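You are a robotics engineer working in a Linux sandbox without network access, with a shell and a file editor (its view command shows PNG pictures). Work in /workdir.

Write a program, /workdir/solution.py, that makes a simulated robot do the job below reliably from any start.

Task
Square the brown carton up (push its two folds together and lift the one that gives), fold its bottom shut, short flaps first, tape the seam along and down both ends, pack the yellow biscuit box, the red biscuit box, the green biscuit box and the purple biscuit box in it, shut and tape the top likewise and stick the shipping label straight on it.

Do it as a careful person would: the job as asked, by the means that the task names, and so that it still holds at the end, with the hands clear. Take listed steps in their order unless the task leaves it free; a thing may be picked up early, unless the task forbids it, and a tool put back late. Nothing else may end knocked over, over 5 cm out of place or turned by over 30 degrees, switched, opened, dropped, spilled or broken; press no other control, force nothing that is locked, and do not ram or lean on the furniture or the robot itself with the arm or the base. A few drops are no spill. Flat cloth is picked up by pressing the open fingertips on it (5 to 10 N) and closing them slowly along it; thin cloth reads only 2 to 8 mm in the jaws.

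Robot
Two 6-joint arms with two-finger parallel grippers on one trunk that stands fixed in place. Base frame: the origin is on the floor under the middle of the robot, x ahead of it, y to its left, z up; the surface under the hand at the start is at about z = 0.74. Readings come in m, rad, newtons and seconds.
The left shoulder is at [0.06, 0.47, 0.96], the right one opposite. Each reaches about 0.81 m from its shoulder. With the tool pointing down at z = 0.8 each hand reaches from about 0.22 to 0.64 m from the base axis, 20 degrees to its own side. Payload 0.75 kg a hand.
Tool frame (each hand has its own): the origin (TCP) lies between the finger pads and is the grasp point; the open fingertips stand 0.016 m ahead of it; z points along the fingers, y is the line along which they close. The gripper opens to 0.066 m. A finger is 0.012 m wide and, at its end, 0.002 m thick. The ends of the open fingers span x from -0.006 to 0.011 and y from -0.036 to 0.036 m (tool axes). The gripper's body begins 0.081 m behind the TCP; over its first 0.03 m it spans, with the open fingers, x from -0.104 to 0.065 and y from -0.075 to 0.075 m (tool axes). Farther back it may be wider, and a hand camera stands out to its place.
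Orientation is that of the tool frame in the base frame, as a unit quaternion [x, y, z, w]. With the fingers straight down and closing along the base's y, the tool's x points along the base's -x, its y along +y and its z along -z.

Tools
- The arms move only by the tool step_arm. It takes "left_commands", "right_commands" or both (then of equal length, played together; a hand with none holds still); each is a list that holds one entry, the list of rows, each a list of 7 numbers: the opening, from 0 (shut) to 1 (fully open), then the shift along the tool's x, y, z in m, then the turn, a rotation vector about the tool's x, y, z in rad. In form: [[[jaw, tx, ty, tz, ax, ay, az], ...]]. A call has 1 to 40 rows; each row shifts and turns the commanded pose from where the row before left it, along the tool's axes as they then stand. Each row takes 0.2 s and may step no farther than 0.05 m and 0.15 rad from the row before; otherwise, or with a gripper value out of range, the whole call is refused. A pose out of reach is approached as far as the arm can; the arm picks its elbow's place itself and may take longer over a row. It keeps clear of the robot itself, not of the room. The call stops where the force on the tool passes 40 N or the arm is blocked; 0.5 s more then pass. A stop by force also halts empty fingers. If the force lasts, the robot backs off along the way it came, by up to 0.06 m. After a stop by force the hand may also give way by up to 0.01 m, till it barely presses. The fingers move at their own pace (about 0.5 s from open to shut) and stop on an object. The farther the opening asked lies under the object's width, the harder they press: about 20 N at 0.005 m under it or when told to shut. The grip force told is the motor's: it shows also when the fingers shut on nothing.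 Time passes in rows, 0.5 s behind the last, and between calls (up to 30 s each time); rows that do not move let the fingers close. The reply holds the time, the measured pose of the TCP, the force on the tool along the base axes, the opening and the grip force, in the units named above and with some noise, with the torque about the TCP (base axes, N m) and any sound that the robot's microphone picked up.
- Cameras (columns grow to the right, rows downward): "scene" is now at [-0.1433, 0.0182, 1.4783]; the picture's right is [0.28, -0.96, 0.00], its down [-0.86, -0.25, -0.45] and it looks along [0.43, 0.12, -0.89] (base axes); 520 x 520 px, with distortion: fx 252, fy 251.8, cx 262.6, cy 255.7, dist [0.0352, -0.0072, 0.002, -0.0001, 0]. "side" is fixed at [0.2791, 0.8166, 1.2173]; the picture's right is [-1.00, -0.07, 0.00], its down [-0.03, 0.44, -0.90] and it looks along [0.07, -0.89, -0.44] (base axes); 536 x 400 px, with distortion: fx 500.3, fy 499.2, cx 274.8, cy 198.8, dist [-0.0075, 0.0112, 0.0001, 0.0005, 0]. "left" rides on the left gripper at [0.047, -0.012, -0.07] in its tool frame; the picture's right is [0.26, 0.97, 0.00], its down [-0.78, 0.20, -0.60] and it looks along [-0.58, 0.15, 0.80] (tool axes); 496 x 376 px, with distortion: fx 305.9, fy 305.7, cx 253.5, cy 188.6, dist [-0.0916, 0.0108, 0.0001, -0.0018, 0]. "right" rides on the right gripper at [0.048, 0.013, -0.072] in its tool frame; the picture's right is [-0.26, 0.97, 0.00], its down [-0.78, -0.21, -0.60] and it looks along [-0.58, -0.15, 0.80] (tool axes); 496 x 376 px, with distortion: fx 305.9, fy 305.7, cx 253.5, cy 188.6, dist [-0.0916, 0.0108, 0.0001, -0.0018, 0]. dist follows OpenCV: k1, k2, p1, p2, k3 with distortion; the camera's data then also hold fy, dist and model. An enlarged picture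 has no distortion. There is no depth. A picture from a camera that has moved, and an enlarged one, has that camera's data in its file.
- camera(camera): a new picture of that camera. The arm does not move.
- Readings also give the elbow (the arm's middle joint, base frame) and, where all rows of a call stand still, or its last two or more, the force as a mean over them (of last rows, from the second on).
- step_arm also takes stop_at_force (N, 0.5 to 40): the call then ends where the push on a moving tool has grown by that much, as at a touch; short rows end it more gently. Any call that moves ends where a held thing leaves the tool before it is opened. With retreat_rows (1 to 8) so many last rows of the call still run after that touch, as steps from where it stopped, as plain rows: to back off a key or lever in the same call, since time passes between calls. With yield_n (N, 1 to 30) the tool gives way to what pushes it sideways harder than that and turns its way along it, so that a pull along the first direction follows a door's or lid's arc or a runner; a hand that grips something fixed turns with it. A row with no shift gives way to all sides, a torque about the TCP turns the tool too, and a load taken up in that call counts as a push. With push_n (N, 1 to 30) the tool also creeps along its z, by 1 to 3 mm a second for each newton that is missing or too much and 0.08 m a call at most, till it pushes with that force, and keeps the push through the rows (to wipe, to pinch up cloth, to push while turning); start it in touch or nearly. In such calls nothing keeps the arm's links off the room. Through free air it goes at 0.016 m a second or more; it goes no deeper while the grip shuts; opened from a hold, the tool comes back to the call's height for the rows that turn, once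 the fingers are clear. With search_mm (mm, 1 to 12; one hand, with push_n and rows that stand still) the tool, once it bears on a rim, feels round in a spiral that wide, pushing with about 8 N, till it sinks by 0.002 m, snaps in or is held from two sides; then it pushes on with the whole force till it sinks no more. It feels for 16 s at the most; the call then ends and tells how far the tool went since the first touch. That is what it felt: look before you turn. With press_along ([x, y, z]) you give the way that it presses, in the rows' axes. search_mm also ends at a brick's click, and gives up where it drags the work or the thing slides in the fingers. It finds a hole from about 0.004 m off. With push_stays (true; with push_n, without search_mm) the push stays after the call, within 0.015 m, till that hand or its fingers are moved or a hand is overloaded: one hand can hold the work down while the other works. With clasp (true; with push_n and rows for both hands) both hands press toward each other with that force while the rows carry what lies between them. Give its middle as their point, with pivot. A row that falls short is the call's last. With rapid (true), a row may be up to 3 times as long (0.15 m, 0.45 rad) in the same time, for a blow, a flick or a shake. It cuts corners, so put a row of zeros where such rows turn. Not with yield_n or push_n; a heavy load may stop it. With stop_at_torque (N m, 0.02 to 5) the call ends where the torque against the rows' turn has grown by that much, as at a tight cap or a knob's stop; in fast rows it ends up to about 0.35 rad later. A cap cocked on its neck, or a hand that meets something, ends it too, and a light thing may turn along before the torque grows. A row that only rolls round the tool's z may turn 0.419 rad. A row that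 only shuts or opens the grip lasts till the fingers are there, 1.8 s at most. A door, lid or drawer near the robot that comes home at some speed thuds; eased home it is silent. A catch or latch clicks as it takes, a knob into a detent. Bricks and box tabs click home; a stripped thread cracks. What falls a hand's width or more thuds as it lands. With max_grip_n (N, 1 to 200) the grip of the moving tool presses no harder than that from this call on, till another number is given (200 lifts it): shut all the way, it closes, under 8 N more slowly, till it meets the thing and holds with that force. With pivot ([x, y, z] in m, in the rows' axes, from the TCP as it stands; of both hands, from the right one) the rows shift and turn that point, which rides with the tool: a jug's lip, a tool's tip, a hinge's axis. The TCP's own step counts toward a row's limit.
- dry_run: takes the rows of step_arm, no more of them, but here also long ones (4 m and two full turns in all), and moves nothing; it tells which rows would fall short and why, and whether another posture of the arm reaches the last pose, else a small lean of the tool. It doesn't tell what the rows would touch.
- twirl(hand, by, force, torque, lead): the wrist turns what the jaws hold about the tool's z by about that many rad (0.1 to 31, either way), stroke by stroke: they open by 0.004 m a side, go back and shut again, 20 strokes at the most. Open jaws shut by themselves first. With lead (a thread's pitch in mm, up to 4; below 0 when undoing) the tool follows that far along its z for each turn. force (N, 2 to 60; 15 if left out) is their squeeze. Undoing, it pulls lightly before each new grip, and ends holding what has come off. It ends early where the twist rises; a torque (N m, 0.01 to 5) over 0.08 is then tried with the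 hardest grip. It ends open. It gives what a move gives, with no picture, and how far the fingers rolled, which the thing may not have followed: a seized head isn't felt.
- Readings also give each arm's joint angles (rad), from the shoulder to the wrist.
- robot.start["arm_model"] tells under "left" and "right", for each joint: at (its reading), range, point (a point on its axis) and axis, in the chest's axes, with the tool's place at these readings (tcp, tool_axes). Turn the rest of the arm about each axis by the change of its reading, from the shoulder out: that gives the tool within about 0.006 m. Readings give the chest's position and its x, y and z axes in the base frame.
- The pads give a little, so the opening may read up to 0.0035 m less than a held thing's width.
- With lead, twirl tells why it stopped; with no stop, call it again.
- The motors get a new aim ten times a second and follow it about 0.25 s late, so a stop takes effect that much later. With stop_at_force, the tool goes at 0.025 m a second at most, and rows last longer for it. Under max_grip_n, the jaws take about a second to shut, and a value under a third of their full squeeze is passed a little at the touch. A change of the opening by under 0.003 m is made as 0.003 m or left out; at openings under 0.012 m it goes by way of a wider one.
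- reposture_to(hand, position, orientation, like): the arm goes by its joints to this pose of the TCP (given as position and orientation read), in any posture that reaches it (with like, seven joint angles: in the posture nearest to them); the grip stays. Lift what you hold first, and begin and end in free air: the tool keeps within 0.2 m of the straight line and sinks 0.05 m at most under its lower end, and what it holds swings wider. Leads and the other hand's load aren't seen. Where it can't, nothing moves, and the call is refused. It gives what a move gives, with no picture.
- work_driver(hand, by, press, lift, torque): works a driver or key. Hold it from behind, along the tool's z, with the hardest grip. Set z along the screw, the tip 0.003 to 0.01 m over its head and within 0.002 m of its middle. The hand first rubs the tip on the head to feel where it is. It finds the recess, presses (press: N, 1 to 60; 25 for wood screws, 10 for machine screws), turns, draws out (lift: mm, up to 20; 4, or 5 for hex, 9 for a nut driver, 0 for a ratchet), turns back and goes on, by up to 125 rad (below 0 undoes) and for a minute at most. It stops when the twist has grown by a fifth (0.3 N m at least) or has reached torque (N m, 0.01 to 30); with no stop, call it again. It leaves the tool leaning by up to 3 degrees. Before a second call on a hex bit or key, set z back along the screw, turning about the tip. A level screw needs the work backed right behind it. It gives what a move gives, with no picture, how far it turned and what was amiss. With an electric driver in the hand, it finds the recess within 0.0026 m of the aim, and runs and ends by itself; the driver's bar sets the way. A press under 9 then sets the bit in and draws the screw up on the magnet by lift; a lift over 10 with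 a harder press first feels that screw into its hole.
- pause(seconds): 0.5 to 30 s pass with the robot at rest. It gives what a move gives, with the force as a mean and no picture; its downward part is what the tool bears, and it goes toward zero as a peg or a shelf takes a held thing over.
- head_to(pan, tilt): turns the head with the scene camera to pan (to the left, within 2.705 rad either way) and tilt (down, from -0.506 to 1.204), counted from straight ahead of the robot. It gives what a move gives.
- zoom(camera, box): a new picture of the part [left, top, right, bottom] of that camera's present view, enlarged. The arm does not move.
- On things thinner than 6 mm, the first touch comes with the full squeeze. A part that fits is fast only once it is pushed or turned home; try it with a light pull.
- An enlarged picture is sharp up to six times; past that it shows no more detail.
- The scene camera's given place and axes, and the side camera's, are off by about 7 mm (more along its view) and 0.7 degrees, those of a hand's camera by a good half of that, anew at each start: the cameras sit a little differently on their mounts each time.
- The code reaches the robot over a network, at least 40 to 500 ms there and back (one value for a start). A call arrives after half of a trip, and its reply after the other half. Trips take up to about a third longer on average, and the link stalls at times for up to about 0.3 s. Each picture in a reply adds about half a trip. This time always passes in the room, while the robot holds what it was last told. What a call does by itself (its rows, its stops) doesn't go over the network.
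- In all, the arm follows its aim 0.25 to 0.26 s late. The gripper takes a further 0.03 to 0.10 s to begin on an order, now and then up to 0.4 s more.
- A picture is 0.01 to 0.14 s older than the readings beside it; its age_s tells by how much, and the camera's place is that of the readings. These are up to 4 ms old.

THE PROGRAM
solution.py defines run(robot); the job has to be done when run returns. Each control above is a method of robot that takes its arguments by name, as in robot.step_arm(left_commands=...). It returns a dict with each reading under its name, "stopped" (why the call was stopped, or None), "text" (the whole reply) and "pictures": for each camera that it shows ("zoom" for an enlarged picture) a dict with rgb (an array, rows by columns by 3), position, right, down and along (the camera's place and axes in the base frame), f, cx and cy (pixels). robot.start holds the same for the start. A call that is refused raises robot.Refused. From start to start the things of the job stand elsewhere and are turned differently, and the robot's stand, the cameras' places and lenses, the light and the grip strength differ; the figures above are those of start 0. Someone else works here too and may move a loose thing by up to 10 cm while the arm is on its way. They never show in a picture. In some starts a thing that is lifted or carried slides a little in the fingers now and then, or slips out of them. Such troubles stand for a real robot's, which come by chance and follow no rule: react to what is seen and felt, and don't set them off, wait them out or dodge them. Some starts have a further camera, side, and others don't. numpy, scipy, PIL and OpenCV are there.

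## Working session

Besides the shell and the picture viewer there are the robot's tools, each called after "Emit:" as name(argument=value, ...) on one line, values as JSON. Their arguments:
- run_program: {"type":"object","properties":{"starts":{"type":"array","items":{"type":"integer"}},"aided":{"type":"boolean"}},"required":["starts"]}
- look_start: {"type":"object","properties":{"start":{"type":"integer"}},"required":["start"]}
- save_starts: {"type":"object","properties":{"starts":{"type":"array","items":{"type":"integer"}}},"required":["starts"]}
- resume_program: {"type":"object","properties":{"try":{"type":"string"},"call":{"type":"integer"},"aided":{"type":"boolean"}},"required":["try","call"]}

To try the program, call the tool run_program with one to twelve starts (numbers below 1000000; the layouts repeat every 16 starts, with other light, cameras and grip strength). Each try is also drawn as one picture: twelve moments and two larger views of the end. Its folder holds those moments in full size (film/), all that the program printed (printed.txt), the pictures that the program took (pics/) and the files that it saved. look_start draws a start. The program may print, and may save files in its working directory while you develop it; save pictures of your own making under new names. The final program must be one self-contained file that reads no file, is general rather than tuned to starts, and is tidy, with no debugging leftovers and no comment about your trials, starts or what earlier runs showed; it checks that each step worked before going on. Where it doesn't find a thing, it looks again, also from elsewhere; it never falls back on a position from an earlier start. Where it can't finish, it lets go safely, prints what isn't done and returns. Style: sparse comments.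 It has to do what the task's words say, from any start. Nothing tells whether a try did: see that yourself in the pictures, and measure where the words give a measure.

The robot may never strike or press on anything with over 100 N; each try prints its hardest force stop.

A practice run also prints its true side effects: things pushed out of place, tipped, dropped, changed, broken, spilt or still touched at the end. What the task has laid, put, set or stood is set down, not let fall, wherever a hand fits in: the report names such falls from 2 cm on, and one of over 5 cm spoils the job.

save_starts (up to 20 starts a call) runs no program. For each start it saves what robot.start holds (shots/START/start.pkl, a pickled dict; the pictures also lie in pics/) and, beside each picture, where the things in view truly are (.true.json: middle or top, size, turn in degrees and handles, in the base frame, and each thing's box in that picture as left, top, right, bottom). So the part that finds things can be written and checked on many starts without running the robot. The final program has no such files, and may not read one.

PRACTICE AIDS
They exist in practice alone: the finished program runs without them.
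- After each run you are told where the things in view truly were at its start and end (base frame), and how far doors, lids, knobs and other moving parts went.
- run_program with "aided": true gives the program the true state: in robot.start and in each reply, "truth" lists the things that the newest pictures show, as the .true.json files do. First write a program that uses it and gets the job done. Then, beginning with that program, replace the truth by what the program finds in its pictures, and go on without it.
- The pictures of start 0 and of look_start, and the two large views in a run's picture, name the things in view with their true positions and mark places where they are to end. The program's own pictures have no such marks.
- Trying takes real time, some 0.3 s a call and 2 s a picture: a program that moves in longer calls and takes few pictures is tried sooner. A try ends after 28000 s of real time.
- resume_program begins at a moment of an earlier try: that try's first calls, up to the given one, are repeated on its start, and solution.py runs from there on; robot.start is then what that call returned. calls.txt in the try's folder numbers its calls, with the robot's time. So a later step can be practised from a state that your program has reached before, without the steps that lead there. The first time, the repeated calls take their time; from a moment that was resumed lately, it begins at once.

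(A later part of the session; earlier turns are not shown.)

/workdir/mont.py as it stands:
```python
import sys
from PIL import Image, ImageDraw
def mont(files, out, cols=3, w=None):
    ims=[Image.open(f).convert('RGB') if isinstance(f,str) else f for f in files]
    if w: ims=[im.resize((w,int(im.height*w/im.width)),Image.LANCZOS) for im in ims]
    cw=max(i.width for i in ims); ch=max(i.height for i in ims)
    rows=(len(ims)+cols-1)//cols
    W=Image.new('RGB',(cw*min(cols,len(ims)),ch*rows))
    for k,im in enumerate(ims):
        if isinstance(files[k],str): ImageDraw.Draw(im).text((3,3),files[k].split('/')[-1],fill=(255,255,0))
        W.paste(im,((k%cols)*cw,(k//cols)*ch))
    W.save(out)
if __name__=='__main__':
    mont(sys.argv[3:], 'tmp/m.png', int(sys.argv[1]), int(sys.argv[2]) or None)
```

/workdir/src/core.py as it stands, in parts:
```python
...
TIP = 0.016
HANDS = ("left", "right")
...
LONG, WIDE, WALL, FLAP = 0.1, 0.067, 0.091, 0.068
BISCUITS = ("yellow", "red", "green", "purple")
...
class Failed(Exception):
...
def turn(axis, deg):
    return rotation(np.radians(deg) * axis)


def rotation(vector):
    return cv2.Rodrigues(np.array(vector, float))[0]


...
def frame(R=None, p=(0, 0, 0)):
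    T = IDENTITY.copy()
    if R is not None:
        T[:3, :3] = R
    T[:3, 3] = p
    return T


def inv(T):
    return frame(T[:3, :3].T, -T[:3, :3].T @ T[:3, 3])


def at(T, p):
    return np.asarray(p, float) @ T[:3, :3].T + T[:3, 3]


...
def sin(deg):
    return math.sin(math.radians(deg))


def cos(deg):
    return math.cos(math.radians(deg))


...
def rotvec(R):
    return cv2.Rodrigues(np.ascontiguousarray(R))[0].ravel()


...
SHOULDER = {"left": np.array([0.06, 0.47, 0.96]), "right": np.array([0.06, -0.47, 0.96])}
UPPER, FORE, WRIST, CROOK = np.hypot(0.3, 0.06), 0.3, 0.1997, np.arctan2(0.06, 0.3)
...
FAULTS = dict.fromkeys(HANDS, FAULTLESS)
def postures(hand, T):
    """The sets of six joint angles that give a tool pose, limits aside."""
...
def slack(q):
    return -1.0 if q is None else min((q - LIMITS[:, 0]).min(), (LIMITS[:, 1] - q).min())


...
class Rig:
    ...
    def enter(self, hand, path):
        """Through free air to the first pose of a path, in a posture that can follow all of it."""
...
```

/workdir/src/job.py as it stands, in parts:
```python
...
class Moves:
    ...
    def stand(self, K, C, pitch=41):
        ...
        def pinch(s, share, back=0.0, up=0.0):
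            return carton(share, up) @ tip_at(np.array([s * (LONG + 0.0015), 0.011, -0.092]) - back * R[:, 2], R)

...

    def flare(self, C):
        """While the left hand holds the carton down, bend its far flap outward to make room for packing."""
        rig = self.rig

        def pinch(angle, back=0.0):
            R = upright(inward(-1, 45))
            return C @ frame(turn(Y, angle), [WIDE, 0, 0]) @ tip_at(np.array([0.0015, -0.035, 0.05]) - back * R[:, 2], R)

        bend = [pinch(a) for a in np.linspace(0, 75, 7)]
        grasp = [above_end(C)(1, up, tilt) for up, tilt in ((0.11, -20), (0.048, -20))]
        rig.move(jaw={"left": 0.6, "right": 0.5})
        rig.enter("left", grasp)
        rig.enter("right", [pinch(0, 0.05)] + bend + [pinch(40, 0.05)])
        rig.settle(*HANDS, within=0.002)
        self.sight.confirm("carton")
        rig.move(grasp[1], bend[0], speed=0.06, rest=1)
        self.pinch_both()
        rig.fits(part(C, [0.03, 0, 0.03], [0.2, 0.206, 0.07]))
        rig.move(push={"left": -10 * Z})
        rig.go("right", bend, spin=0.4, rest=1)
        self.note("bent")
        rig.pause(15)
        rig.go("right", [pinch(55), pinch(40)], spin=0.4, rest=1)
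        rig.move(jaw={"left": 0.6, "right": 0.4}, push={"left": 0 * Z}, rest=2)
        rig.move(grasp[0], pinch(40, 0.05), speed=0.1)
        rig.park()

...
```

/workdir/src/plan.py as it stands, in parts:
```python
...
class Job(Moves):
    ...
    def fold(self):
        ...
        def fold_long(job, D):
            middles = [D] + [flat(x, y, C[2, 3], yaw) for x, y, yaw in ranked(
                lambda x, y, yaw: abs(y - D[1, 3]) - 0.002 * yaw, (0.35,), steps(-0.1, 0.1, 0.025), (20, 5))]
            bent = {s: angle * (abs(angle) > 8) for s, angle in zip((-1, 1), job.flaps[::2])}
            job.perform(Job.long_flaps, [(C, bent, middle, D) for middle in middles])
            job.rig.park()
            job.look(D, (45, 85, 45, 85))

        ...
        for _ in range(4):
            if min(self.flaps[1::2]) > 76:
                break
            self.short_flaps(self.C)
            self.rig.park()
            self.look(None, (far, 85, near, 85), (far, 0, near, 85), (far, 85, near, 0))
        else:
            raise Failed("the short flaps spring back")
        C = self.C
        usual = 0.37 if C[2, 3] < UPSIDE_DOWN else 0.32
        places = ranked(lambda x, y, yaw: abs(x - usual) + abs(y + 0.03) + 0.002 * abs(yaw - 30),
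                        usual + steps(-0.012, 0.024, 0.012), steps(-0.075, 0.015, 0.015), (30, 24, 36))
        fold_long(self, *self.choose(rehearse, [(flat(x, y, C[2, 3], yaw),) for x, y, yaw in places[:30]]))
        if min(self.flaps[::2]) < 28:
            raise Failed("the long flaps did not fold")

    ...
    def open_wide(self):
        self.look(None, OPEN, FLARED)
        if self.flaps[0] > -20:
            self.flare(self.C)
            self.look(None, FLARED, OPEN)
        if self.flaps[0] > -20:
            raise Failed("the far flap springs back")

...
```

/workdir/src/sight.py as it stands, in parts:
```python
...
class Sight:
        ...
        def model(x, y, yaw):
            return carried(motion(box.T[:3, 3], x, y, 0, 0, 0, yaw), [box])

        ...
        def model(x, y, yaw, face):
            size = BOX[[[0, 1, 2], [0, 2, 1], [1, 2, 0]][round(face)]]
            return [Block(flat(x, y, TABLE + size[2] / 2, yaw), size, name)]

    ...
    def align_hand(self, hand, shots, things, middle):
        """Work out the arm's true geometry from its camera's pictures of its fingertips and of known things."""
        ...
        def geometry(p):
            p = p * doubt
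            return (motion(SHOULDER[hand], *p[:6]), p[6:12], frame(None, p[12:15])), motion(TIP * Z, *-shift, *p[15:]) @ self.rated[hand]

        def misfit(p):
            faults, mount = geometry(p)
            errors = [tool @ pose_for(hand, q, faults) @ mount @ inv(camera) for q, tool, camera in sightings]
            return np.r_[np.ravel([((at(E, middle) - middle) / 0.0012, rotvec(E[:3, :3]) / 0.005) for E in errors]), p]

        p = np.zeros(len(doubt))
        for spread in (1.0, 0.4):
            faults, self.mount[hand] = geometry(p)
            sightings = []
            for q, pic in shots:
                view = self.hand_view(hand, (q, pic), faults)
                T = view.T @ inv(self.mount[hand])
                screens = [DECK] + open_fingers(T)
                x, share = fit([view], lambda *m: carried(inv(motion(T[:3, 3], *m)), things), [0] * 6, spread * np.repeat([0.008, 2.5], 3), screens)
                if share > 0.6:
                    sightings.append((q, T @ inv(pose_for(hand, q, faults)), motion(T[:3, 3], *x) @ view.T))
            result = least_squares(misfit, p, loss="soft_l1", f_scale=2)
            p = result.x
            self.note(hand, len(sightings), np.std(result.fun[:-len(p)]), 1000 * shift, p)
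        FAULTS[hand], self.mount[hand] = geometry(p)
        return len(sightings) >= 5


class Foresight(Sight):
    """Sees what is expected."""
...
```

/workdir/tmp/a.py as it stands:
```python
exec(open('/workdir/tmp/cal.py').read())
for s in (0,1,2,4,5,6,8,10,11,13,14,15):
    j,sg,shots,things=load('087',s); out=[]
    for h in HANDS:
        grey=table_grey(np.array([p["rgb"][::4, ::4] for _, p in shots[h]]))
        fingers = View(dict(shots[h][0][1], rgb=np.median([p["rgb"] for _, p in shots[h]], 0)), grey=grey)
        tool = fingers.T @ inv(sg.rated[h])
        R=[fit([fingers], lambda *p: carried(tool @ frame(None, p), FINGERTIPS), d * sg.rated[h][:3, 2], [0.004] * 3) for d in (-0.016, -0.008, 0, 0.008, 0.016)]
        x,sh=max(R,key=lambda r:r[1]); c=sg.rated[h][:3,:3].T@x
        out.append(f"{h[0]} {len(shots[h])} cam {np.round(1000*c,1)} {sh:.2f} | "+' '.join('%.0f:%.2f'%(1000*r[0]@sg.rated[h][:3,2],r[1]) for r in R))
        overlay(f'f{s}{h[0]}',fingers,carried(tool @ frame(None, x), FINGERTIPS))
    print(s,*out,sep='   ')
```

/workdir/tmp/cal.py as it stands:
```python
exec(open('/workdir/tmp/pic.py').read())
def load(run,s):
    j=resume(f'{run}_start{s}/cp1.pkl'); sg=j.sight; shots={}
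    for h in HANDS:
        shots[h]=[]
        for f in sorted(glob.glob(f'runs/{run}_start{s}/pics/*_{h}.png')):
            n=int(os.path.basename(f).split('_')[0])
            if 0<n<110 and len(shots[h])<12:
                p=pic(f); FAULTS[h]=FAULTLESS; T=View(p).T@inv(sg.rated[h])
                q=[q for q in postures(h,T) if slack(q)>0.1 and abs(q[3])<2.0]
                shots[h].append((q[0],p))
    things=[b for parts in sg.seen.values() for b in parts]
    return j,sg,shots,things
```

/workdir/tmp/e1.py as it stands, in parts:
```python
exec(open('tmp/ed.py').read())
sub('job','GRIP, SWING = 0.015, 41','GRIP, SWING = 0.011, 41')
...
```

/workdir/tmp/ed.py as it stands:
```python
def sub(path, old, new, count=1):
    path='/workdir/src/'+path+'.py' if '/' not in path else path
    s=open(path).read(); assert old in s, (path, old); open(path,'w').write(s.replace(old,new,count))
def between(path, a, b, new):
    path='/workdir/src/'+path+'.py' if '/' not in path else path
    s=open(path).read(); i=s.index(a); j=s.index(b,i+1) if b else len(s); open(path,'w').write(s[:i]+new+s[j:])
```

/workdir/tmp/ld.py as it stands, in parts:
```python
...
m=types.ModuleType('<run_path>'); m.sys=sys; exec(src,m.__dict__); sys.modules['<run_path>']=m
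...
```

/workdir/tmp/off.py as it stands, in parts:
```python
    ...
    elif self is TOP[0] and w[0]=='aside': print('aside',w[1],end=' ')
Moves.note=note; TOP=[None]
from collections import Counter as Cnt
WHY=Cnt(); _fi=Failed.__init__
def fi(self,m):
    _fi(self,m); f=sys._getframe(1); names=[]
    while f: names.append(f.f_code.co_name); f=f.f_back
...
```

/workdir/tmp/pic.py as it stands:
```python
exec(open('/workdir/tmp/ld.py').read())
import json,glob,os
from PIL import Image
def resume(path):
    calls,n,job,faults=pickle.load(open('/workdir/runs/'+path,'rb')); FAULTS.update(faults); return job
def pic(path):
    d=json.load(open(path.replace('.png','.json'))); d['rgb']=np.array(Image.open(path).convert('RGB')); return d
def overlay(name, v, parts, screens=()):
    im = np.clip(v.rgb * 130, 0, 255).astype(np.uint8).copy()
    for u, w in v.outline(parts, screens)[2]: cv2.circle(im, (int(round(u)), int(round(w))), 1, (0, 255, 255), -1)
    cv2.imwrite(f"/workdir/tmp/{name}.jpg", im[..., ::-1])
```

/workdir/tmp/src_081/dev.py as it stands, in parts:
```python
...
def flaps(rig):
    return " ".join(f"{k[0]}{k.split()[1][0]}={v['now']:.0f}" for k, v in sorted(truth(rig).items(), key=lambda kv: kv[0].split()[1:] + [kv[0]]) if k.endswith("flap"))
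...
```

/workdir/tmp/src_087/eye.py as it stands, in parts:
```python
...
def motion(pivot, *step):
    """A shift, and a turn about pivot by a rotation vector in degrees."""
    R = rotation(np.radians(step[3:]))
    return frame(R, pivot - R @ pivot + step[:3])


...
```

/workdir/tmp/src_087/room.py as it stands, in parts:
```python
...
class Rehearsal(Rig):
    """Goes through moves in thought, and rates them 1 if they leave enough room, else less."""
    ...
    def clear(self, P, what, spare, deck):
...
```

```bash
cd /workdir && python3 - <<'E'
exec(open('tmp/ed.py').read())
sub('/workdir/tmp/off.py',"Moves.note=note; TOP=[None]","""Moves.note=note; TOP=[None]
Foresight.contents=lambda s,C: {n for n in BISCUITS if n not in s.rig.room}
Foresight.between_fingers=lambda s,h,b: b
Foresight.whiteness=lambda s,*a: float('label' not in s.rig.room)
Rehearsal.opening=lambda s,h: 0.05""")
sub('/workdir/tmp/cal.py',"q=[q for q in postures(h,T) if slack(q)>0.1 and abs(q[3])<2.0]","q=sorted(postures(h,T),key=lambda q:(slack(q)<0.1,abs(q[3])))")
sub('/workdir/tmp/cal.py',"if 0<n<110 and len(shots[h])<12:","if 0<n<140 and len(shots[h])<12:")
sub('/workdir/tmp/cal.py',"shots[h].append((q[0],p))","if q: shots[h].append((q[0],p))")
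E
./O 3 | cut -c1-420; python3 tmp/a.py
```

```text
== 3 square_up 1 6s | bottom_up 1 0s | fold 1 1s | tape 1 1s | tip_over 1 1s | top_up 1 0s | open_wide 1 0s | pack 1 red 0s | folding the top FAILED the hands have no room for it [('long_flaps:R!follow', 570), ('roll_to:R/board', 21), ('press_shut:L!follow', 14), ('hold_aside:L!follow', 11), ('strip:Rload/board', 5), ('strip:twoarms', 3)]
0   l 12 cam [-5.1 -0.7 11.9] 0.48 | -12:0.21 -1:0.22 11:0.48 12:0.48 12:0.48   r 12 cam [ 2.1  2.2 -4.5] 0.45 | -5:0.45 -5:0.45 -5:0.45 -4:0.45 10:0.24
1   l 11 cam [-2.3 -0.2 -0.1] 0.47 | -0:0.46 -0:0.47 -0:0.47 0:0.47 0:0.46   r 12 cam [ 2.7 -0.6  2. ] 0.44 | -4:0.33 2:0.43 2:0.44 2:0.44 2:0.43
2   l 12 cam [-3.4  3.9  0.9] 0.51 | 1:0.50 1:0.50 1:0.50 1:0.51 1:0.50   r 12 cam [ -5.8   3.  -12.5] 0.47 | -13:0.47 -12:0.47 -12:0.47 6:0.21 13:0.20
4   l 12 cam [3.3 3.5 3.5] 0.49 | 3:0.49 3:0.49 4:0.49 4:0.49 4:0.49   r 12 cam [0.9 0.3 3.9] 0.48 | -2:0.31 3:0.48 4:0.48 4:0.48 4:0.48
5   l 12 cam [-4.2 -0.2 -3.4] 0.47 | -3:0.47 -3:0.47 -3:0.47 -3:0.47 11:0.23   r 12 cam [ 1.6  0.5 -3.6] 0.46 | -4:0.46 -4:0.46 -4:0.46 -4:0.46 11:0.24
6   l 12 cam [-1.9  4.2  2.3] 0.50 | -4:0.29 2:0.50 2:0.50 2:0.50 3:0.50   r 12 cam [ 0.1 -0.6 -0.8] 0.46 | -1:0.46 -1:0.46 -1:0.46 -1:0.46 8:0.29
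8   l 11 cam [-5.5  2.1  1.5] 0.48 | -5:0.26 1:0.48 1:0.48 2:0.48 14:0.23   r 12 cam [ 1.7  1.1 -9.3] 0.46 | -9:0.46 -9:0.46 -9:0.46 4:0.23 15:0.20
10   l 12 cam [-1.8  2.8  2.5] 0.46 | -3:0.34 2:0.46 2:0.46 3:0.46 3:0.46   r 12 cam [ 2.2  3.3 -9.5] 0.46 | -9:0.46 -9:0.46 -9:0.46 4:0.23 15:0.20
11   l 12 cam [ 2.2  7.7 -4.2] 0.49 | -4:0.49 -4:0.49 -4:0.49 -4:0.49 12:0.23   r 12 cam [ 2.3 -3.9  2.4] 0.48 | 2:0.47 2:0.48 2:0.48 2:0.48 3:0.48
13   l 12 cam [1.4 3.6 5.2] 0.50 | -7:0.21 5:0.50 5:0.50 5:0.50 5:0.50   r 12 cam [ 6.7 -0.6  1.2] 0.49 | -11:0.23 1:0.48 1:0.49 1:0.49 14:0.24
14   l 12 cam [ 1.   0.7 -2.2] 0.47 | -3:0.47 -3:0.47 -2:0.47 -2:0.47 13:0.24   r 12 cam [ 3.2 -1.2 -2.6] 0.48 | -3:0.48 -3:0.48 -3:0.48 -3:0.48 12:0.24
15   l 12 cam [-0.8 -2.7  0.9] 0.48 | 0:0.47 1:0.48 1:0.48 1:0.48 12:0.27   r 12 cam [ 0.9 -0.3  7.3] 0.50 | -5:0.19 7:0.48 7:0.49 7:0.49 7:0.50
```

```bash
cd /workdir && python3 - <<'E'
exec(open('tmp/ed.py').read())
sub('plan','''            bent = {s: angle * (abs(angle) > 8) for s, angle in zip((-1, 1), job.flaps[::2])}
''','')
sub('plan','''        C = self.C
        usual = 0.37''','''        C, bent = self.C, {s: angle * (abs(angle) > 8) for s, angle in zip((-1, 1), self.flaps[::2])}
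        usual = 0.37''')
E
./O 3 | cut -c1-420; cat > tmp/a.py <<'E'
exec(open('/workdir/tmp/cal.py').read())
_fit=m.fit; LOG=[]
def fit2(views,model,guess,doubt,screens=()):
    r=_fit(views,model,guess,doubt,screens); LOG.append((views[0],model(*r[0]),screens,r)); return r
m.fit=fit2
for s in map(int,sys.argv[1:]):
    j,sg,shots,things=load('087',s)
    for h in HANDS:
        LOG.clear(); N=[]; sg.note=lambda *w: N.append(w)
        sg.align_hand(h,shots[h],things,at(j.C,[0.09,-0.05,0.01]))
        n=len(shots[h]); print(s,h[0],' '.join('%.0f'%(100*r[3][1]) for r in LOG[5:5+n]),'|',' '.join('%.0f'%(100*r[3][1]) for r in LOG[5+n:]),'|',[(w[1],round(w[2],2)) for w in N].__repr__().replace('np.float64',''))
        for k,r in enumerate(LOG[5+n:]): overlay(f'c{s}{h[0]}{k:02d}',*r[:3])
E
(OMP_NUM_THREADS=1 python3 tmp/a.py 0 1 2 4 5 6 > tmp/a1.txt &  OMP_NUM_THREADS=1 python3 tmp/a.py 8 10 11 13 14 15 > tmp/a2.txt; wait); cat tmp/a1.txt tmp/a2.txt
```

```text
== 3 square_up 1 4s | bottom_up 1 0s | fold 1 1s | tape 1 0s | tip_over 1 0s | top_up 1 0s | open_wide 1 0s | pack 1 red 0s | fold 0.82 L/label 56s | tape 1 1s | stick_label 1 0s | 
0 l 72 76 69 81 66 87 84 57 54 65 80 76 | 72 75 69 80 67 87 84 57 54 65 82 75 | [(10, (0.67)), (10, (0.65))]
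0 r 62 63 80 71 63 76 71 72 83 76 73 73 | 62 63 81 71 63 77 72 72 87 75 73 73 | [(12, (0.69)), (12, (0.43))]
1 l 57 75 79 75 66 60 80 75 61 64 71 | 58 75 79 75 66 60 80 75 61 64 71 | [(10, (0.47)), (10, (0.43))]
1 r 77 66 84 68 71 68 76 82 59 70 85 59 | 77 66 84 67 71 69 76 82 59 69 85 58 | [(10, (1.12)), (10, (1.08))]
2 l 58 63 69 74 78 81 74 67 60 54 76 67 | 58 63 68 73 78 80 75 67 60 54 75 67 | [(10, (0.71)), (9, (0.55))]
2 r 76 75 65 52 54 79 76 60 65 69 70 77 | 76 74 66 52 53 79 76 60 65 69 70 76 | [(9, (1.22)), (10, (1.09))]
4 l 63 59 60 71 80 69 61 48 76 79 59 79 | 63 60 61 71 80 69 60 49 76 79 59 79 | [(9, (0.69)), (9, (0.62))]
4 r 73 68 65 71 70 54 64 56 54 63 83 83 | 73 68 65 68 69 14 64 55 54 63 83 83 | [(9, (1.3)), (9, (0.68))]
5 l 57 76 62 59 60 57 64 63 63 74 68 76 | 57 76 62 59 59 57 63 63 63 74 68 76 | [(8, (0.64)), (8, (0.52))]
5 r 64 78 64 74 70 64 79 76 52 50 58 61 | 64 78 64 74 70 64 79 76 52 50 58 61 | [(9, (1.33)), (9, (1.17))]
6 l 62 60 54 67 76 59 66 66 61 69 73 73 | 64 60 54 66 76 59 66 66 61 70 73 73 | [(10, (0.44)), (9, (0.33))]
6 r 69 64 68 78 80 64 60 53 53 51 70 70 | 68 64 68 77 80 64 60 53 53 51 70 70 | [(9, (0.51)), (9, (0.44))]
8 l 54 64 67 72 74 74 59 52 63 79 73 | 53 64 67 72 74 73 59 53 63 79 74 | [(8, (0.71)), (8, (0.64))]
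8 r 83 67 74 76 77 73 77 78 68 56 77 60 | 83 67 74 76 77 72 77 78 68 55 77 61 | [(10, (0.67)), (11, (0.62))]
10 l 60 74 74 86 77 62 63 57 84 72 77 83 | 60 74 74 86 77 62 61 58 84 71 77 82 | [(11, (0.73)), (11, (0.63))]
10 r 64 78 75 76 69 77 74 63 61 73 67 80 | 64 78 75 75 69 76 74 64 61 73 67 79 | [(12, (1.58)), (12, (1.47))]
11 l 56 72 71 58 76 67 64 76 63 54 64 85 | 58 72 72 59 76 67 64 76 62 53 64 85 | [(9, (0.61)), (9, (0.52))]
11 r 81 71 75 66 85 73 83 58 65 54 60 58 | 82 70 75 66 85 73 83 59 65 54 60 58 | [(8, (0.66)), (8, (0.59))]
13 l 61 64 75 77 68 67 77 55 58 49 73 70 | 61 64 75 77 67 67 77 55 57 49 74 71 | [(9, (1.06)), (9, (1.04))]
13 r 72 61 55 50 77 76 77 75 69 67 59 77 | 72 61 55 50 77 76 77 75 69 67 59 76 | [(9, (1.01)), (9, (0.96))]
14 l 72 78 75 56 55 51 62 67 68 83 75 57 | 72 78 75 55 55 51 62 67 68 83 75 58 | [(8, (0.53)), (8, (0.45))]
14 r 81 75 60 57 51 47 56 51 78 69 71 69 | 81 75 60 57 51 48 56 50 78 69 71 69 | [(6, (0.41)), (7, (0.42))]
15 l 62 71 19 74 18 23 18 54 28 68 51 37 | 63 71 80 73 57 58 66 61 62 71 60 61 | [(4, (0.45)), (9, (0.6))]
15 r 63 55 78 83 83 70 71 73 76 79 81 74 | 63 55 78 83 83 70 71 72 76 78 81 73 | [(11, (1.21)), (11, (1.07))]
```

```bash
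cd /workdir && cat > tmp/a.py <<'E'
exec(open('/workdir/tmp/cal.py').read())
import inspect
_ls=m.least_squares; R=[]
def ls(f,p,**k):
    r=_ls(f,p,**k); R.append(r); return r
m.least_squares=ls
for a in sys.argv[1:]:
    s,h=int(a[:-1]),{'l':'left','r':'right'}[a[-1]]
    j,sg,shots,things=load('087',s); sg.note=lambda *w:0
    sg.align_hand(h,shots[h],things,at(j.C,[0.09,-0.05,0.01]))
    r=R[-1]; F=r.fun[:-18].reshape(-1,6)*np.repeat([1.2,0.286],3)
    print(a,'p',np.round(r.x,1))
    for f,(q,_) in zip(F,shots[h]): print('  ',np.round(f,1),np.round(q,1))
E
sed -i 's/if share > 0.6:/if share > 0.45:/; s/for spread in (1.0, 0.4):/for spread in (1.3, 0.7, 0.3):/' src/sight.py; (OMP_NUM_THREADS=1 python3 tmp/a.py 10r  > tmp/a1.txt &  OMP_NUM_THREADS=1 python3 tmp/a.py 5r > tmp/a2.txt; wait); cat tmp/a1.txt tmp/a2.txt
```

```text
10r p [-0.6 -0.2 -0.7 -0.9  3.4 -0.3 -0.6 -1.2 -0.7  1.3 -0.2 -2.2 -0.4 -0.3 -2.7 -0.4 -1.4 -0.2]
   [-0.7  3.   1.7  0.4 -0.   0.6] [ 0.5 -0.1  2.5  1.1  0.4 -1.1]
   [-0.1  5.  -0.1  0.3 -0.   0.4] [ 0.3  0.2  2.1  0.8  0.7 -2. ]
   [ 0.5 -1.2 -1.7 -0.3 -0.1  0.1] [ 0.1  0.8  1.1  0.7  1.7 -1.6]
   [ 0.4  1.3 -2.  -0.1  0.1  0.1] [ 0.2  0.9  0.9  0.7  1.7 -1.7]
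   [ 2.8 -3.   2.1  0.2 -0.6 -0.8] [ 1.5  0.1  2.4  1.5 -0.8  1. ]
   [ 3.8 -0.5  1.9  0.2 -0.  -0.7] [ 1.2  0.   2.4  1.5 -0.6  2.2]
   [ 1.3 -0.3 -1.7 -0.4 -0.6 -0.1] [ 1.   0.2  2.1 -0.6  0.4  1. ]
   [ 1.2 -1.7  0.6  0.   0.1 -0.2] [ 1.2 -0.1  2.4 -0.8  0.5  1.4]
   [-2.   0.5  0.2 -0.2 -0.1 -0.1] [ 1.5  0.3  1.9 -0.8  1.1  1.6]
   [-1.4 -0.   1.5 -0.1  0.4  0.1] [ 1.1  0.6  1.  -0.1  1.6  1.1]
   [-3.4  0.2 -0.2 -0.3  0.3 -0.1] [ 1.4  0.9  0.7 -0.5  1.8  1.7]
   [-1.5 -0.6 -2.1  0.2  0.2  1.1] [0.3 0.2 2.1 1.4 0.9 1. ]
5r p [ 0.1  0.6  1.9 -0.1 -1.   0.2  0.5  0.5  0.1 -1.6  0.1 -0.3 -0.2  0.4  1.2 -0.3  0.  -0. ]
   [ 0.8 -1.2 -0.9 -0.  -0.1 -0.2] [ 0.1 -0.2  2.6  1.   0.7 -1.4]
   [ 1.4  0.9 -1.   0.   0.  -0.4] [ 0.   0.1  2.2  0.8  0.9 -2.2]
   [-0.9  0.4  0.2  0.1 -0.3 -0.4] [-0.   0.8  1.   0.6  1.8 -1.9]
   [ 1.4 -2.   1.9 -0.1  0.2  0.2] [ 1.4  0.1  2.2 -1.1  1.1 -0.9]
   [-3.9 -0.3 -1.6  0.1  0.8  0.5] [ 1.  -0.3  2.7  1.2 -0.5  2.3]
   [-2.2 -0.2 -2.1 -0.5  0.   0.7] [ 1.6 -0.2  2.8  1.5 -0.9  1.1]
   [ 0.8  0.   0.9  0.8 -0.3 -0.3] [-0.1  0.1  2.2  1.2  1.1  0.9]
   [ 0.5 -0.4  0.4  0.1  0.3 -0.2] [ 1.   0.2  1.6 -0.1  1.4  1. ]
   [ 2.   0.2  0.6  0.1 -0.2  0. ] [ 1.4  0.5  1.5 -0.5  1.4  1.9]
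   [-0.8 -0.1  0.1 -0.1  0.   0.5] [ 1.5 -0.   2.5 -1.1  0.8  2.2]
   [-1.9  0.7  1.7  0.3 -0.   0.4] [ 1.  -0.4  2.7 -0.6  0.4  1. ]
   [ 0.8  1.2 -1.2 -0.2 -0.2 -0.4] [0.4 0.8 0.6 0.5 1.9 2. ]
```

```bash
cd /workdir && cat > tmp/a.py <<'E'
exec(open('/workdir/tmp/cal.py').read())
_ls=m.least_squares; R=[]
def ls(f,p,**k):
    r=_ls(f,p,**k); c=dict(zip(f.__code__.co_freevars,[x.cell_contents for x in f.__closure__])); R.append((c['sightings'],c['middle'],c['geometry'](0*p)[1])); return r
m.least_squares=ls; out={}
for s in map(int,sys.argv[2:]):
    j,sg,shots,things=load('087',s); sg.note=lambda *w:0
    for h in HANDS:
        sg.align_hand(h,shots[h],things,at(j.C,[0.09,-0.05,0.01])); out[s,h]=R[-1]
pickle.dump(out,open(sys.argv[1],'wb'))
E
(OMP_NUM_THREADS=1 python3 tmp/a.py tmp/s1.pkl 0 1 2 4 5 6 &  OMP_NUM_THREADS=1 python3 tmp/a.py tmp/s2.pkl 8 10 11 13 14 15; wait)
cat > tmp/b.py <<'E'
exec(open('/workdir/tmp/pic.py').read())
D={**pickle.load(open('tmp/s1.pkl','rb')),**pickle.load(open('tmp/s2.pkl','rb'))}
def chain(hand,q,ex=None):
    s = 1.0 if hand == "right" else -1.0
    a = np.degrees(q) * [s, 1, 1, s, 1, s]
    offs=[SHOULDER[hand],0*Z,np.array([0.06,0,0.3]),0*Z,FORE*Z,0*Z]; T=frame(); Ts=[]
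    for k,ax in enumerate((Z,Y,Y,Z,Y,Z)):
        T=T@frame(None,offs[k])
        if ex is not None: T=T@ex[k]
        T=T@frame(turn(ax,a[k])); Ts.append((T,ax*[s,1,1,s,1,s][k]))
    return T@frame(None,WRIST*Z),Ts
def torques(hand,q):
    T,Ts=chain(hand,q); ms=[(1,0.8,at(Ts[1][0],[0.02,0,0.2])),(3,0.7,at(Ts[3][0],[0,0,0.17])),(4,0.3,at(Ts[4][0],[0,0,0.05])),(5,0.6,at(T,[-0.015,0,-0.09]))]
    return np.array([sum(np.cross(p-Tj[:3,3],-9.8*w*Z)@(Tj[:3,:3]@ax) for k,w,p in ms if k>=j) for j,(Tj,ax) in enumerate(Ts)])
doubt = np.r_[[0.003] * 3, [0.45] * 3, np.radians([1, 1, 1, 2, 2, 2]), [0.002] * 3, [0.3] * 3]
FAM={'none':0,'flex':6,'lash':6,'gain':6,'ecc':12,'len':18,'tilt':18,'mount':6}
def solve(key,fams,sig=1.0):
    S,middle,mount=D[key]; h=key[1]; tq=[torques(h,q) for q,_,_ in S]; n=sum(FAM[f] for f in fams)
    def res(p):
        b=p[:18]*doubt; out=[]; e={}; i=18
        for f in fams: e[f]=p[i:i+FAM[f]]*sig; i+=FAM[f]
        ex=[frame(rotation(np.radians(0.4)*e['tilt'][3*k:3*k+3]) if 'tilt' in e else None, 0.002*e['len'][3*k:3*k+3] if 'len' in e else 0*Z) for k in range(6)]
        M=motion(TIP*Z,0,0,0,*b[15:])@mount
        if 'mount' in e: M=M@motion(0*Z,*0.002*e['mount'][:3],*0.5*e['mount'][3:])
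        for (q,tool,cam),t in zip(S,tq):
            d=b[6:12].copy()
            if 'flex' in e: d+=0.008*e['flex']*t/[1,3,2,0.7,0.8,0.1]
            if 'lash' in e: d+=0.008*e['lash']*np.tanh(t/0.03)
            if 'gain' in e: d+=0.008*e['gain']*(q-[0.7,0.3,1.8,0,0.8,0])
            if 'ecc' in e: d+=0.008*(e['ecc'][:6]*np.sin(q)+e['ecc'][6:]*np.cos(q))
            E=tool@motion(SHOULDER[h],*b[:6])@chain(h,q+d,ex)[0]@frame(None,b[12:15])@M@inv(cam)
            out+=[(at(E,middle)-middle)/0.0012,rotvec(E[:3,:3])/0.005]
        return np.r_[np.ravel(out),p]
    r=least_squares(res,np.zeros(18+n),max_nfev=6)
    return r.cost*2+np.linalg.slogdet(r.jac.T@r.jac)[1], np.std(r.fun[:-len(r.x)]), r.x[18:]*sig
if __name__=='__main__':
  for fams in sys.argv[1:]:
    fams=fams.split('+'); R=[solve(k,fams) for k in D]
    print(fams,'evidence %.0f'%sum(r[0] for r in R),'rms %.2f max %.2f'%(np.mean([r[1] for r in R]),max(r[1] for r in R)))
    if 0<len(R[0][2])<=12: print('   mean',np.round(np.mean([r[2] for r in R],0),1),'sd',np.round(np.std([r[2] for r in R],0),1))
E
export OMP_NUM_THREADS=1; (python3 tmp/b.py none flex lash gain > tmp/a1.txt & python3 tmp/b.py ecc len tilt mount > tmp/a2.txt; wait); cat tmp/a1.txt tmp/a2.txt
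```

```text
['none'] evidence 2680 rms 0.67 max 1.42
['flex'] evidence 2720 rms 0.60 max 1.11
   mean [-0.  -0.1 -0.   0.   0.   0.2] sd [0.  0.1 0.6 0.7 0.3 0.3]
['lash'] evidence 2793 rms 0.63 max 1.20
   mean [-0.  -0.1 -0.  -0.  -0.   0.1] sd [0.  0.2 0.1 0.3 0.1 0.2]
['gain'] evidence 2802 rms 0.59 max 1.10
   mean [ 0.1 -0.2 -0.  -0.1 -0.   0. ] sd [0.3 0.3 0.4 0.2 0.5 0.1]
['ecc'] evidence 2765 rms 0.53 max 1.01
   mean [ 0.3 -0.1 -0.  -0.1 -0.1  0.   0.1  0.  -0.1 -0.1 -0.   0.1] sd [0.4 0.3 0.3 0.3 1.  0.2 0.3 0.2 0.2 0.3 0.5 0.2]
['len'] evidence 2815 rms 0.61 max 1.30
['tilt'] evidence 2830 rms 0.61 max 1.23
['mount'] evidence 2747 rms 0.67 max 1.41
   mean [-0.   0.3 -0.1  0.   0.1  0. ] sd [0.2 0.3 0.4 0.4 0.3 0.3]
```

```bash
cd /workdir && cat > tmp/c.py <<'E'
__name__='x'; exec(open('/workdir/tmp/b.py').read())
_ls=least_squares; J=[]
def least_squares(f,p,**k):
    r=_ls(f,p,max_nfev=3); n=len(p); A=r.jac[:-n]; J.append((A,A@r.x-r.fun[:-n])); return r
fams=['flex','lash','gain','ecc','len','tilt','mount']
for k in D: solve(k,fams)
names=[f'b{i}' for i in range(18)]+[f'{f}{i}' for f in fams for i in range(FAM[f])]
v=np.ones(len(names)); nz=np.ones(2)
for it in range(400):
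    S=0; E=np.zeros(2); N=np.zeros(2)
    for A,y in J:
        g=(np.arange(len(y))//3)%2; w=1/nz[g]; C=np.linalg.inv((A.T*w)@A+np.diag(1/v)); x=C@((A.T*w)@y); S=S+x*x+np.diag(C)
        e=(y-A@x)**2+np.einsum('ij,jk,ik->i',A,C,A)
        for k in (0,1): E[k]+=e[g==k].sum(); N[k]+=(g==k).sum()
    v=S/len(J); nz=E/N
print('noise',np.sqrt(nz)*[1.2,0.286]); print(' '.join(f'{n}:{s:.1f}' for n,s in zip(names,np.sqrt(v)) if s>0.3 or n[0]=='b'))
E
python3 tmp/c.py
```

```text
noise [0.668 0.182]
b0:1.0 b1:0.5 b2:0.2 b3:0.3 b4:0.3 b5:0.9 b6:0.6 b7:0.1 b8:0.1 b9:1.3 b10:0.4 b11:1.1 b12:0.3 b13:0.1 b14:0.4 b15:0.2 b16:0.8 b17:1.0 flex0:1.0 lash0:1.0 gain4:1.4 ecc0:0.3 ecc4:0.6 ecc10:1.6 len0:0.9 len1:0.7 len2:0.3 len4:0.5 len5:0.3 len6:0.5 len7:0.4 len9:0.6 len10:0.4 len17:0.4 tilt0:0.4 tilt1:0.4 tilt2:0.9 tilt5:0.8 tilt11:1.0 tilt13:0.9 tilt14:1.0 tilt16:1.0 tilt17:1.0 mount0:0.4 mount1:0.5 mount5:0.7
```

```bash
cd /workdir && python3 - <<'E'
exec(open('tmp/ed.py').read())
sub('/workdir/tmp/cal.py',"key=lambda q:(slack(q)<0.1,abs(q[3]))","key=lambda q:not(slack(q)>0.18 and abs(q[3])<1.9)")
E
export OMP_NUM_THREADS=1; (python3 tmp/a.py tmp/s1.pkl 0 1 2 4 5 6 &  python3 tmp/a.py tmp/s2.pkl 8 10 11 13 14 15; wait); (python3 tmp/b.py none > tmp/a1.txt & python3 tmp/c.py > tmp/a2.txt; wait); cat tmp/a1.txt tmp/a2.txt; grep -h align runs/087_*/log.txt | cut -c1-60 | tr '\n' ';'
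```

```text
['none'] evidence 2323 rms 0.56 max 1.06
noise [0.609 0.182]
b0:0.9 b1:0.6 b2:0.2 b3:0.3 b4:0.4 b5:0.9 b6:0.6 b7:0.1 b8:0.1 b9:1.3 b10:0.5 b11:1.1 b12:0.2 b13:0.1 b14:0.4 b15:0.4 b16:0.8 b17:1.0 flex0:1.0 lash0:1.0 ecc0:0.3 ecc4:0.4 len0:1.0 len1:0.7 len2:0.3 len4:0.4 len5:0.3 len6:0.5 len7:0.4 len9:0.4 len10:0.4 len15:0.4 len17:0.4 tilt1:0.4 tilt2:0.9 tilt4:0.3 tilt5:1.0 tilt11:1.0 tilt13:0.9 tilt14:1.0 tilt16:0.9 tilt17:1.0 mount0:0.4 mount1:0.5 mount5:0.7
  align right 9 1.01 [-1.9 6.39 1.31];  align right 9 0.949 [-1.9 6.39 1.31];  align right 6 0.408 [1.65 3.74 -1.37];  align left 4 0.498 [1.36 -1.23 2.37];  align right 9 0.927 [6.42 -4.22 -11.8];  align right 9 1.3 [-2.67 0.173 2.94];  align right 9 1.02 [1.3 2.02 -3.16];
```

```bash
cd /workdir && python3 - <<'E'
exec(open('tmp/ed.py').read())
sub('sight','''        FAULTS[hand], self.mount[hand] = geometry(p)
        return len(sightings) >= 5
''','''        FAULTS[hand], self.mount[hand] = geometry(p)
        if len(sightings) < 5:
            raise Failed(f"the {hand} camera does not show the things")
''')
E
awk '/^## step 5/{p=1} p' runs/087_start15/log.txt | cut -c1-150 | head -26; python3 mont.py 3 420 $(ls runs/087_start15/v04[5-9]*.jpg runs/087_start15/v050*.jpg | grep "pinched\|confirm_carton\|trouble" | sed -n '1,2p;$p')
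```

```text
## step 5 tipping it over try 0 call 414 t=757 real=1288
  419 see carton [0.319 -0.0302 28.7 91.2 82.2 93.2 81.6 90] 0.73 ?
  rated rehearse 1.00 [(0.335 0.090 0) 6]
?? 421 ["left hand out of reach, approached as far as the arm can: row 12 (row 12: the arm can't take that pose from this posture; short by 0.018 m an
  434 see carton [0.329 0.0881 2.15 91.4 86.4 93.2 79.1 90.2] 0.73 ?
  443 clasped: lag [1 -2 2] [1 -1 -1] o 0.0 55.9 0.335 0.090 3 th89 
  445 rolled: lag [1 -1 -3] [-4 -0 -9] o 0.0 54.6 0.334 0.089 4 th89 
  451 see carton [0.334 0.0867 4.7 91.1] 0.76 ?
## step 6 standing it top up try 0 call 451 t=855 real=1380
  456 see carton [0.333 0.0872 4.73 90.9] 0.77 ?
  rated stand 0.96 [(0.275 -0.015 0) 35]
  465 pinched: lag [-3 -0 -0] [-1 -2 1] o 0.0 2.2 0.358 0.085 1 th89  ft17
!! TROUBLE 466 the flap is not in the left hand ['top_up', 'stand_up', 'stand', 'stand', 'pinch_both', 'check_grip']
## step 6 standing it top up try 1 call 474 t=892 real=1414
  476 see confirm red [-0.0016 0.00375 -0.0696] 0.43 90 
  479 see carton [0.36 0.0833 1.23 91] 0.81 ?
  488 pinched: lag [1 1 2] [-0 -2 -1] o 2.4 2.4 0.369 0.087 2 th89  ft17
  494 see carton [0.277 -0.0151 -0.996 88.8 18.1 1.07 -0.931 1.45] 0.89 0.276 -0.015 -1 th89 ft17
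!! TROUBLE 500 the flap is not in the right hand ['top_up', 'stand_up', 'stand', 'flare', 'flare', 'check_grip']
## step 6 standing it top up try 2 call 508 t=953 real=1463
!! TROUBLE 512 the hands have no room for it ['make_room', 'top_up', 'stand_up', 'choose']
## step 6 standing it top up try 3 call 520 t=964 real=1473
!! CRASH SystemError('stop') [('carry_out', 2063), ('job_note', 2179)]
```

View /workdir/tmp/m.png

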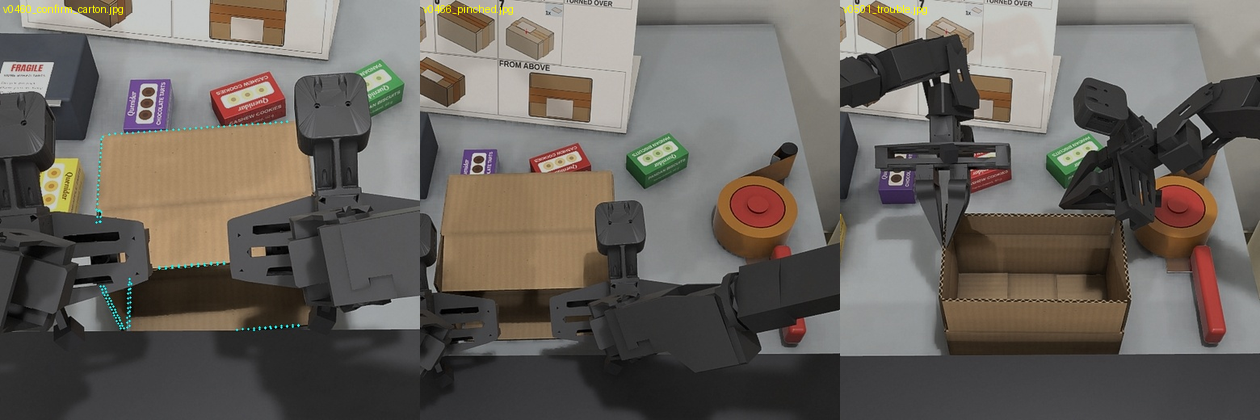

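```bash
cd /workdir && python3 - <<'E'
exec(open('tmp/ed.py').read())
sub('job','[s * (LONG + 0.0015), 0.011, -0.092]','[s * (LONG + 0.0015), 0.0022 * (pitch - 36), -0.094]')
sub('job','def flare(self, C):','def flare(self, C, start):')
sub('job','bend = [pinch(a) for a in np.linspace(0, 75, 7)]','bend = [pinch(a) for a in np.linspace(start, 75, 7)]')
sub('job','rig.enter("right", [pinch(0, 0.05)] + bend','rig.enter("right", [pinch(start, 0.05)] + bend')
sub('plan','self.flare(self.C)','self.flare(self.C, -self.flaps[0])')
E
TO=1 ./O -v 6 0 | cut -c1-330; cat tmp/lays.py | head -30
```

```text
== 6
     rated rehearse 0.37 [(0.320 -0.010 0)]
     rated drag 1.00 [(0.355 0.000 -24) (0.320 -0.010 0) 0.03 0]
     rated square 0.38 [(0.320 -0.010 0) 2 0.09 -0.025 28]
    why [('square:L/label', 559), ('square:L/feeder', 339), ('stand:L!follow', 100), ('stand:L/deck', 74), ('-:carton/feeder', 48)]
square_up 0.38 L/label 14s
== 0
     rated rehearse 0.30 [(0.320 0.106 0)]
     rated drag 0.59 [(0.251 0.016 -12) (0.320 0.106 0) 0.06 0.03]
     rated square 0.70 [(0.320 0.106 0) 2 0.12 -0.025 28]
square_up 0.80 carton/roll purple red 24s
import json,glob
GUNS={0:(.27,-.25),1:(.31,-.335),2:(.31,-.41),3:(.29,-.344),4:(.34,-.39),5:(.29,-.43),6:(.29,-.36),7:(.29,-.39),8:(.34,-.35),9:(.36,-.335),10:(.39,-.245),11:(.26,-.44),12:(.34,-.245),13:(.35,-.39),14:(.32,-.24),15:(.28,-.25)}
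FEED={3:(.471,.2,0),9:(.58,.235,0),12:(.52,.30,0),15:(.53,.32,0)}
BOARD={0:.596,1:.617,2:.645,3:.62,4:.682,5:.628,6:.615,7:.62,8:.666,9:.69,10:.682,11:.65,12:.67,13:.68,14:.68,15:.63}
BY={0:.092,1:-.162,2:-.059,4:-.11,5:-.165,6:-.153,8:-.087,10:-.121}
EDGE={0:.406,1:.306,2:.254,4:.258,5:.206,6:.31,8:.306,10:.358}
FLAT={6:(.355,.0,-24),12:(.38,.097,0),14:(.35,.13,8)}
def layout(s):
    T={}
    for f in glob.glob(f'/workdir/shots/{s}/pics/*.true.json'):
        for t in json.load(open(f))['things']: T[t['name']]=t
    boxes={n.split()[0]:flat(*t['centre'][:2],TABLE+.0165,t['yaw']) for n,t in T.items() if n.endswith('biscuit box')}
    f=T.get('label feeder'); f=(*f['centre'][:2],f['yaw']+90) if f else FEED[s]
    g=T.get('red tape gun'); G=flat(*g['handles'][0],g['yaw']) if g else flat(*GUNS[s],0.769,0)
    if s==0: G=flat(.402,-.207,.769,6.5)@frame(None,-ROLL)
    c=T.get('brown carton'); c=(*c['centre'][:2],c['yaw']+90) if c else FLAT[s]
    return dict(boxes=boxes,feeder=flat(*f[:2],.7775,f[2]),gun=G,board=BOARD[s],flat=flat(*c[:2],TABLE,c[2]),s=s)
def room_of(L):
    s=L['s']; lab=L['feeder']@frame(None,[-.038,0,0]); edge=EDGE.get(s,L['feeder'][1,3]+.105)
    r={'deck':DECK,'board':part(board_parts(L['board'],BY.get(s,-.1),0)[0].T,[.01,0,0],[.024,.42 if s in BY else .6,.31])}
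    r.update(zip(('label','feeder'),feeder_parts(*place_of(lab)))); r.update(zip(GUN_PIECES,gun_blocks(L['gun'])))
    r["low things"] = Block(flat(0.38, edge + 0.3, TABLE + 0.015, 0), [0.4, 0.6, 0.03]); r["tall things"] = Block(flat(0.5, edge + 0.5, TABLE + 0.07, 0), [0.6, 0.6, 0.14])
    r.update({n:Block(B,[.08,.05,.033]) for n,B in L['boxes'].items()})
    return r
```

```bash
cd /workdir && ls shots | tr '\n' ' '; grep -v "see " runs/087_start6/log.txt | cut -c1-160 | head -14; python3 mont.py 3 430 $(ls runs/087_start6/v*_trouble.jpg | head -1) $(ls runs/087_start0/v*_trouble.jpg | head -1) $(ls runs/087_start1/v*_trouble.jpg | sed -n 2p)
```

```text
0 1 10 11 12 13 14 15 16 19 2 20 3 35 4 5 6 7 8 9 ## step 0 finding the things try 0 call 0 t=0 real=0
## step 1 squaring the carton try 0 call 112 t=144 real=371
  rated rehearse 0.56 [(0.320 -0.024 0)]
  rated drag 0.98 [(0.367 -0.024 -24) (0.320 -0.024 0) 0 0.015]
  rated square -0.01 [(0.323 -0.022 -0) 2 0.09 -0.025 15]
!! 151 step_arm stopped in row 4 (left hand): the force on the tool passed its limit at 49 N (the readings are from  
!! TROUBLE 151 stopped in row 4 (left hand): the force on the tool passed its limit at 49 N (the readings are from after the  ['square_up', 'open_up', 'square']
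## step 1 squaring the carton try 1 call 159 t=301 real=678
  rated rehearse 0.55 [(0.320 -0.022 0)]
  rated square -0.01 [(0.323 -0.022 -0) 2 0.09 -0.025 15]
!! 169 step_arm stopped in row 4 (left hand): the force on the tool passed its limit at 69 N (the readings are from  
!! TROUBLE 169 stopped in row 4 (left hand): the force on the tool passed its limit at 69 N (the readings are from after the  ['square_up', 'open_up', 'square']
## step 1 squaring the carton try 2 call 177 t=364 real=889
  rated rehearse 0.55 [(0.320 -0.022 0)]
```

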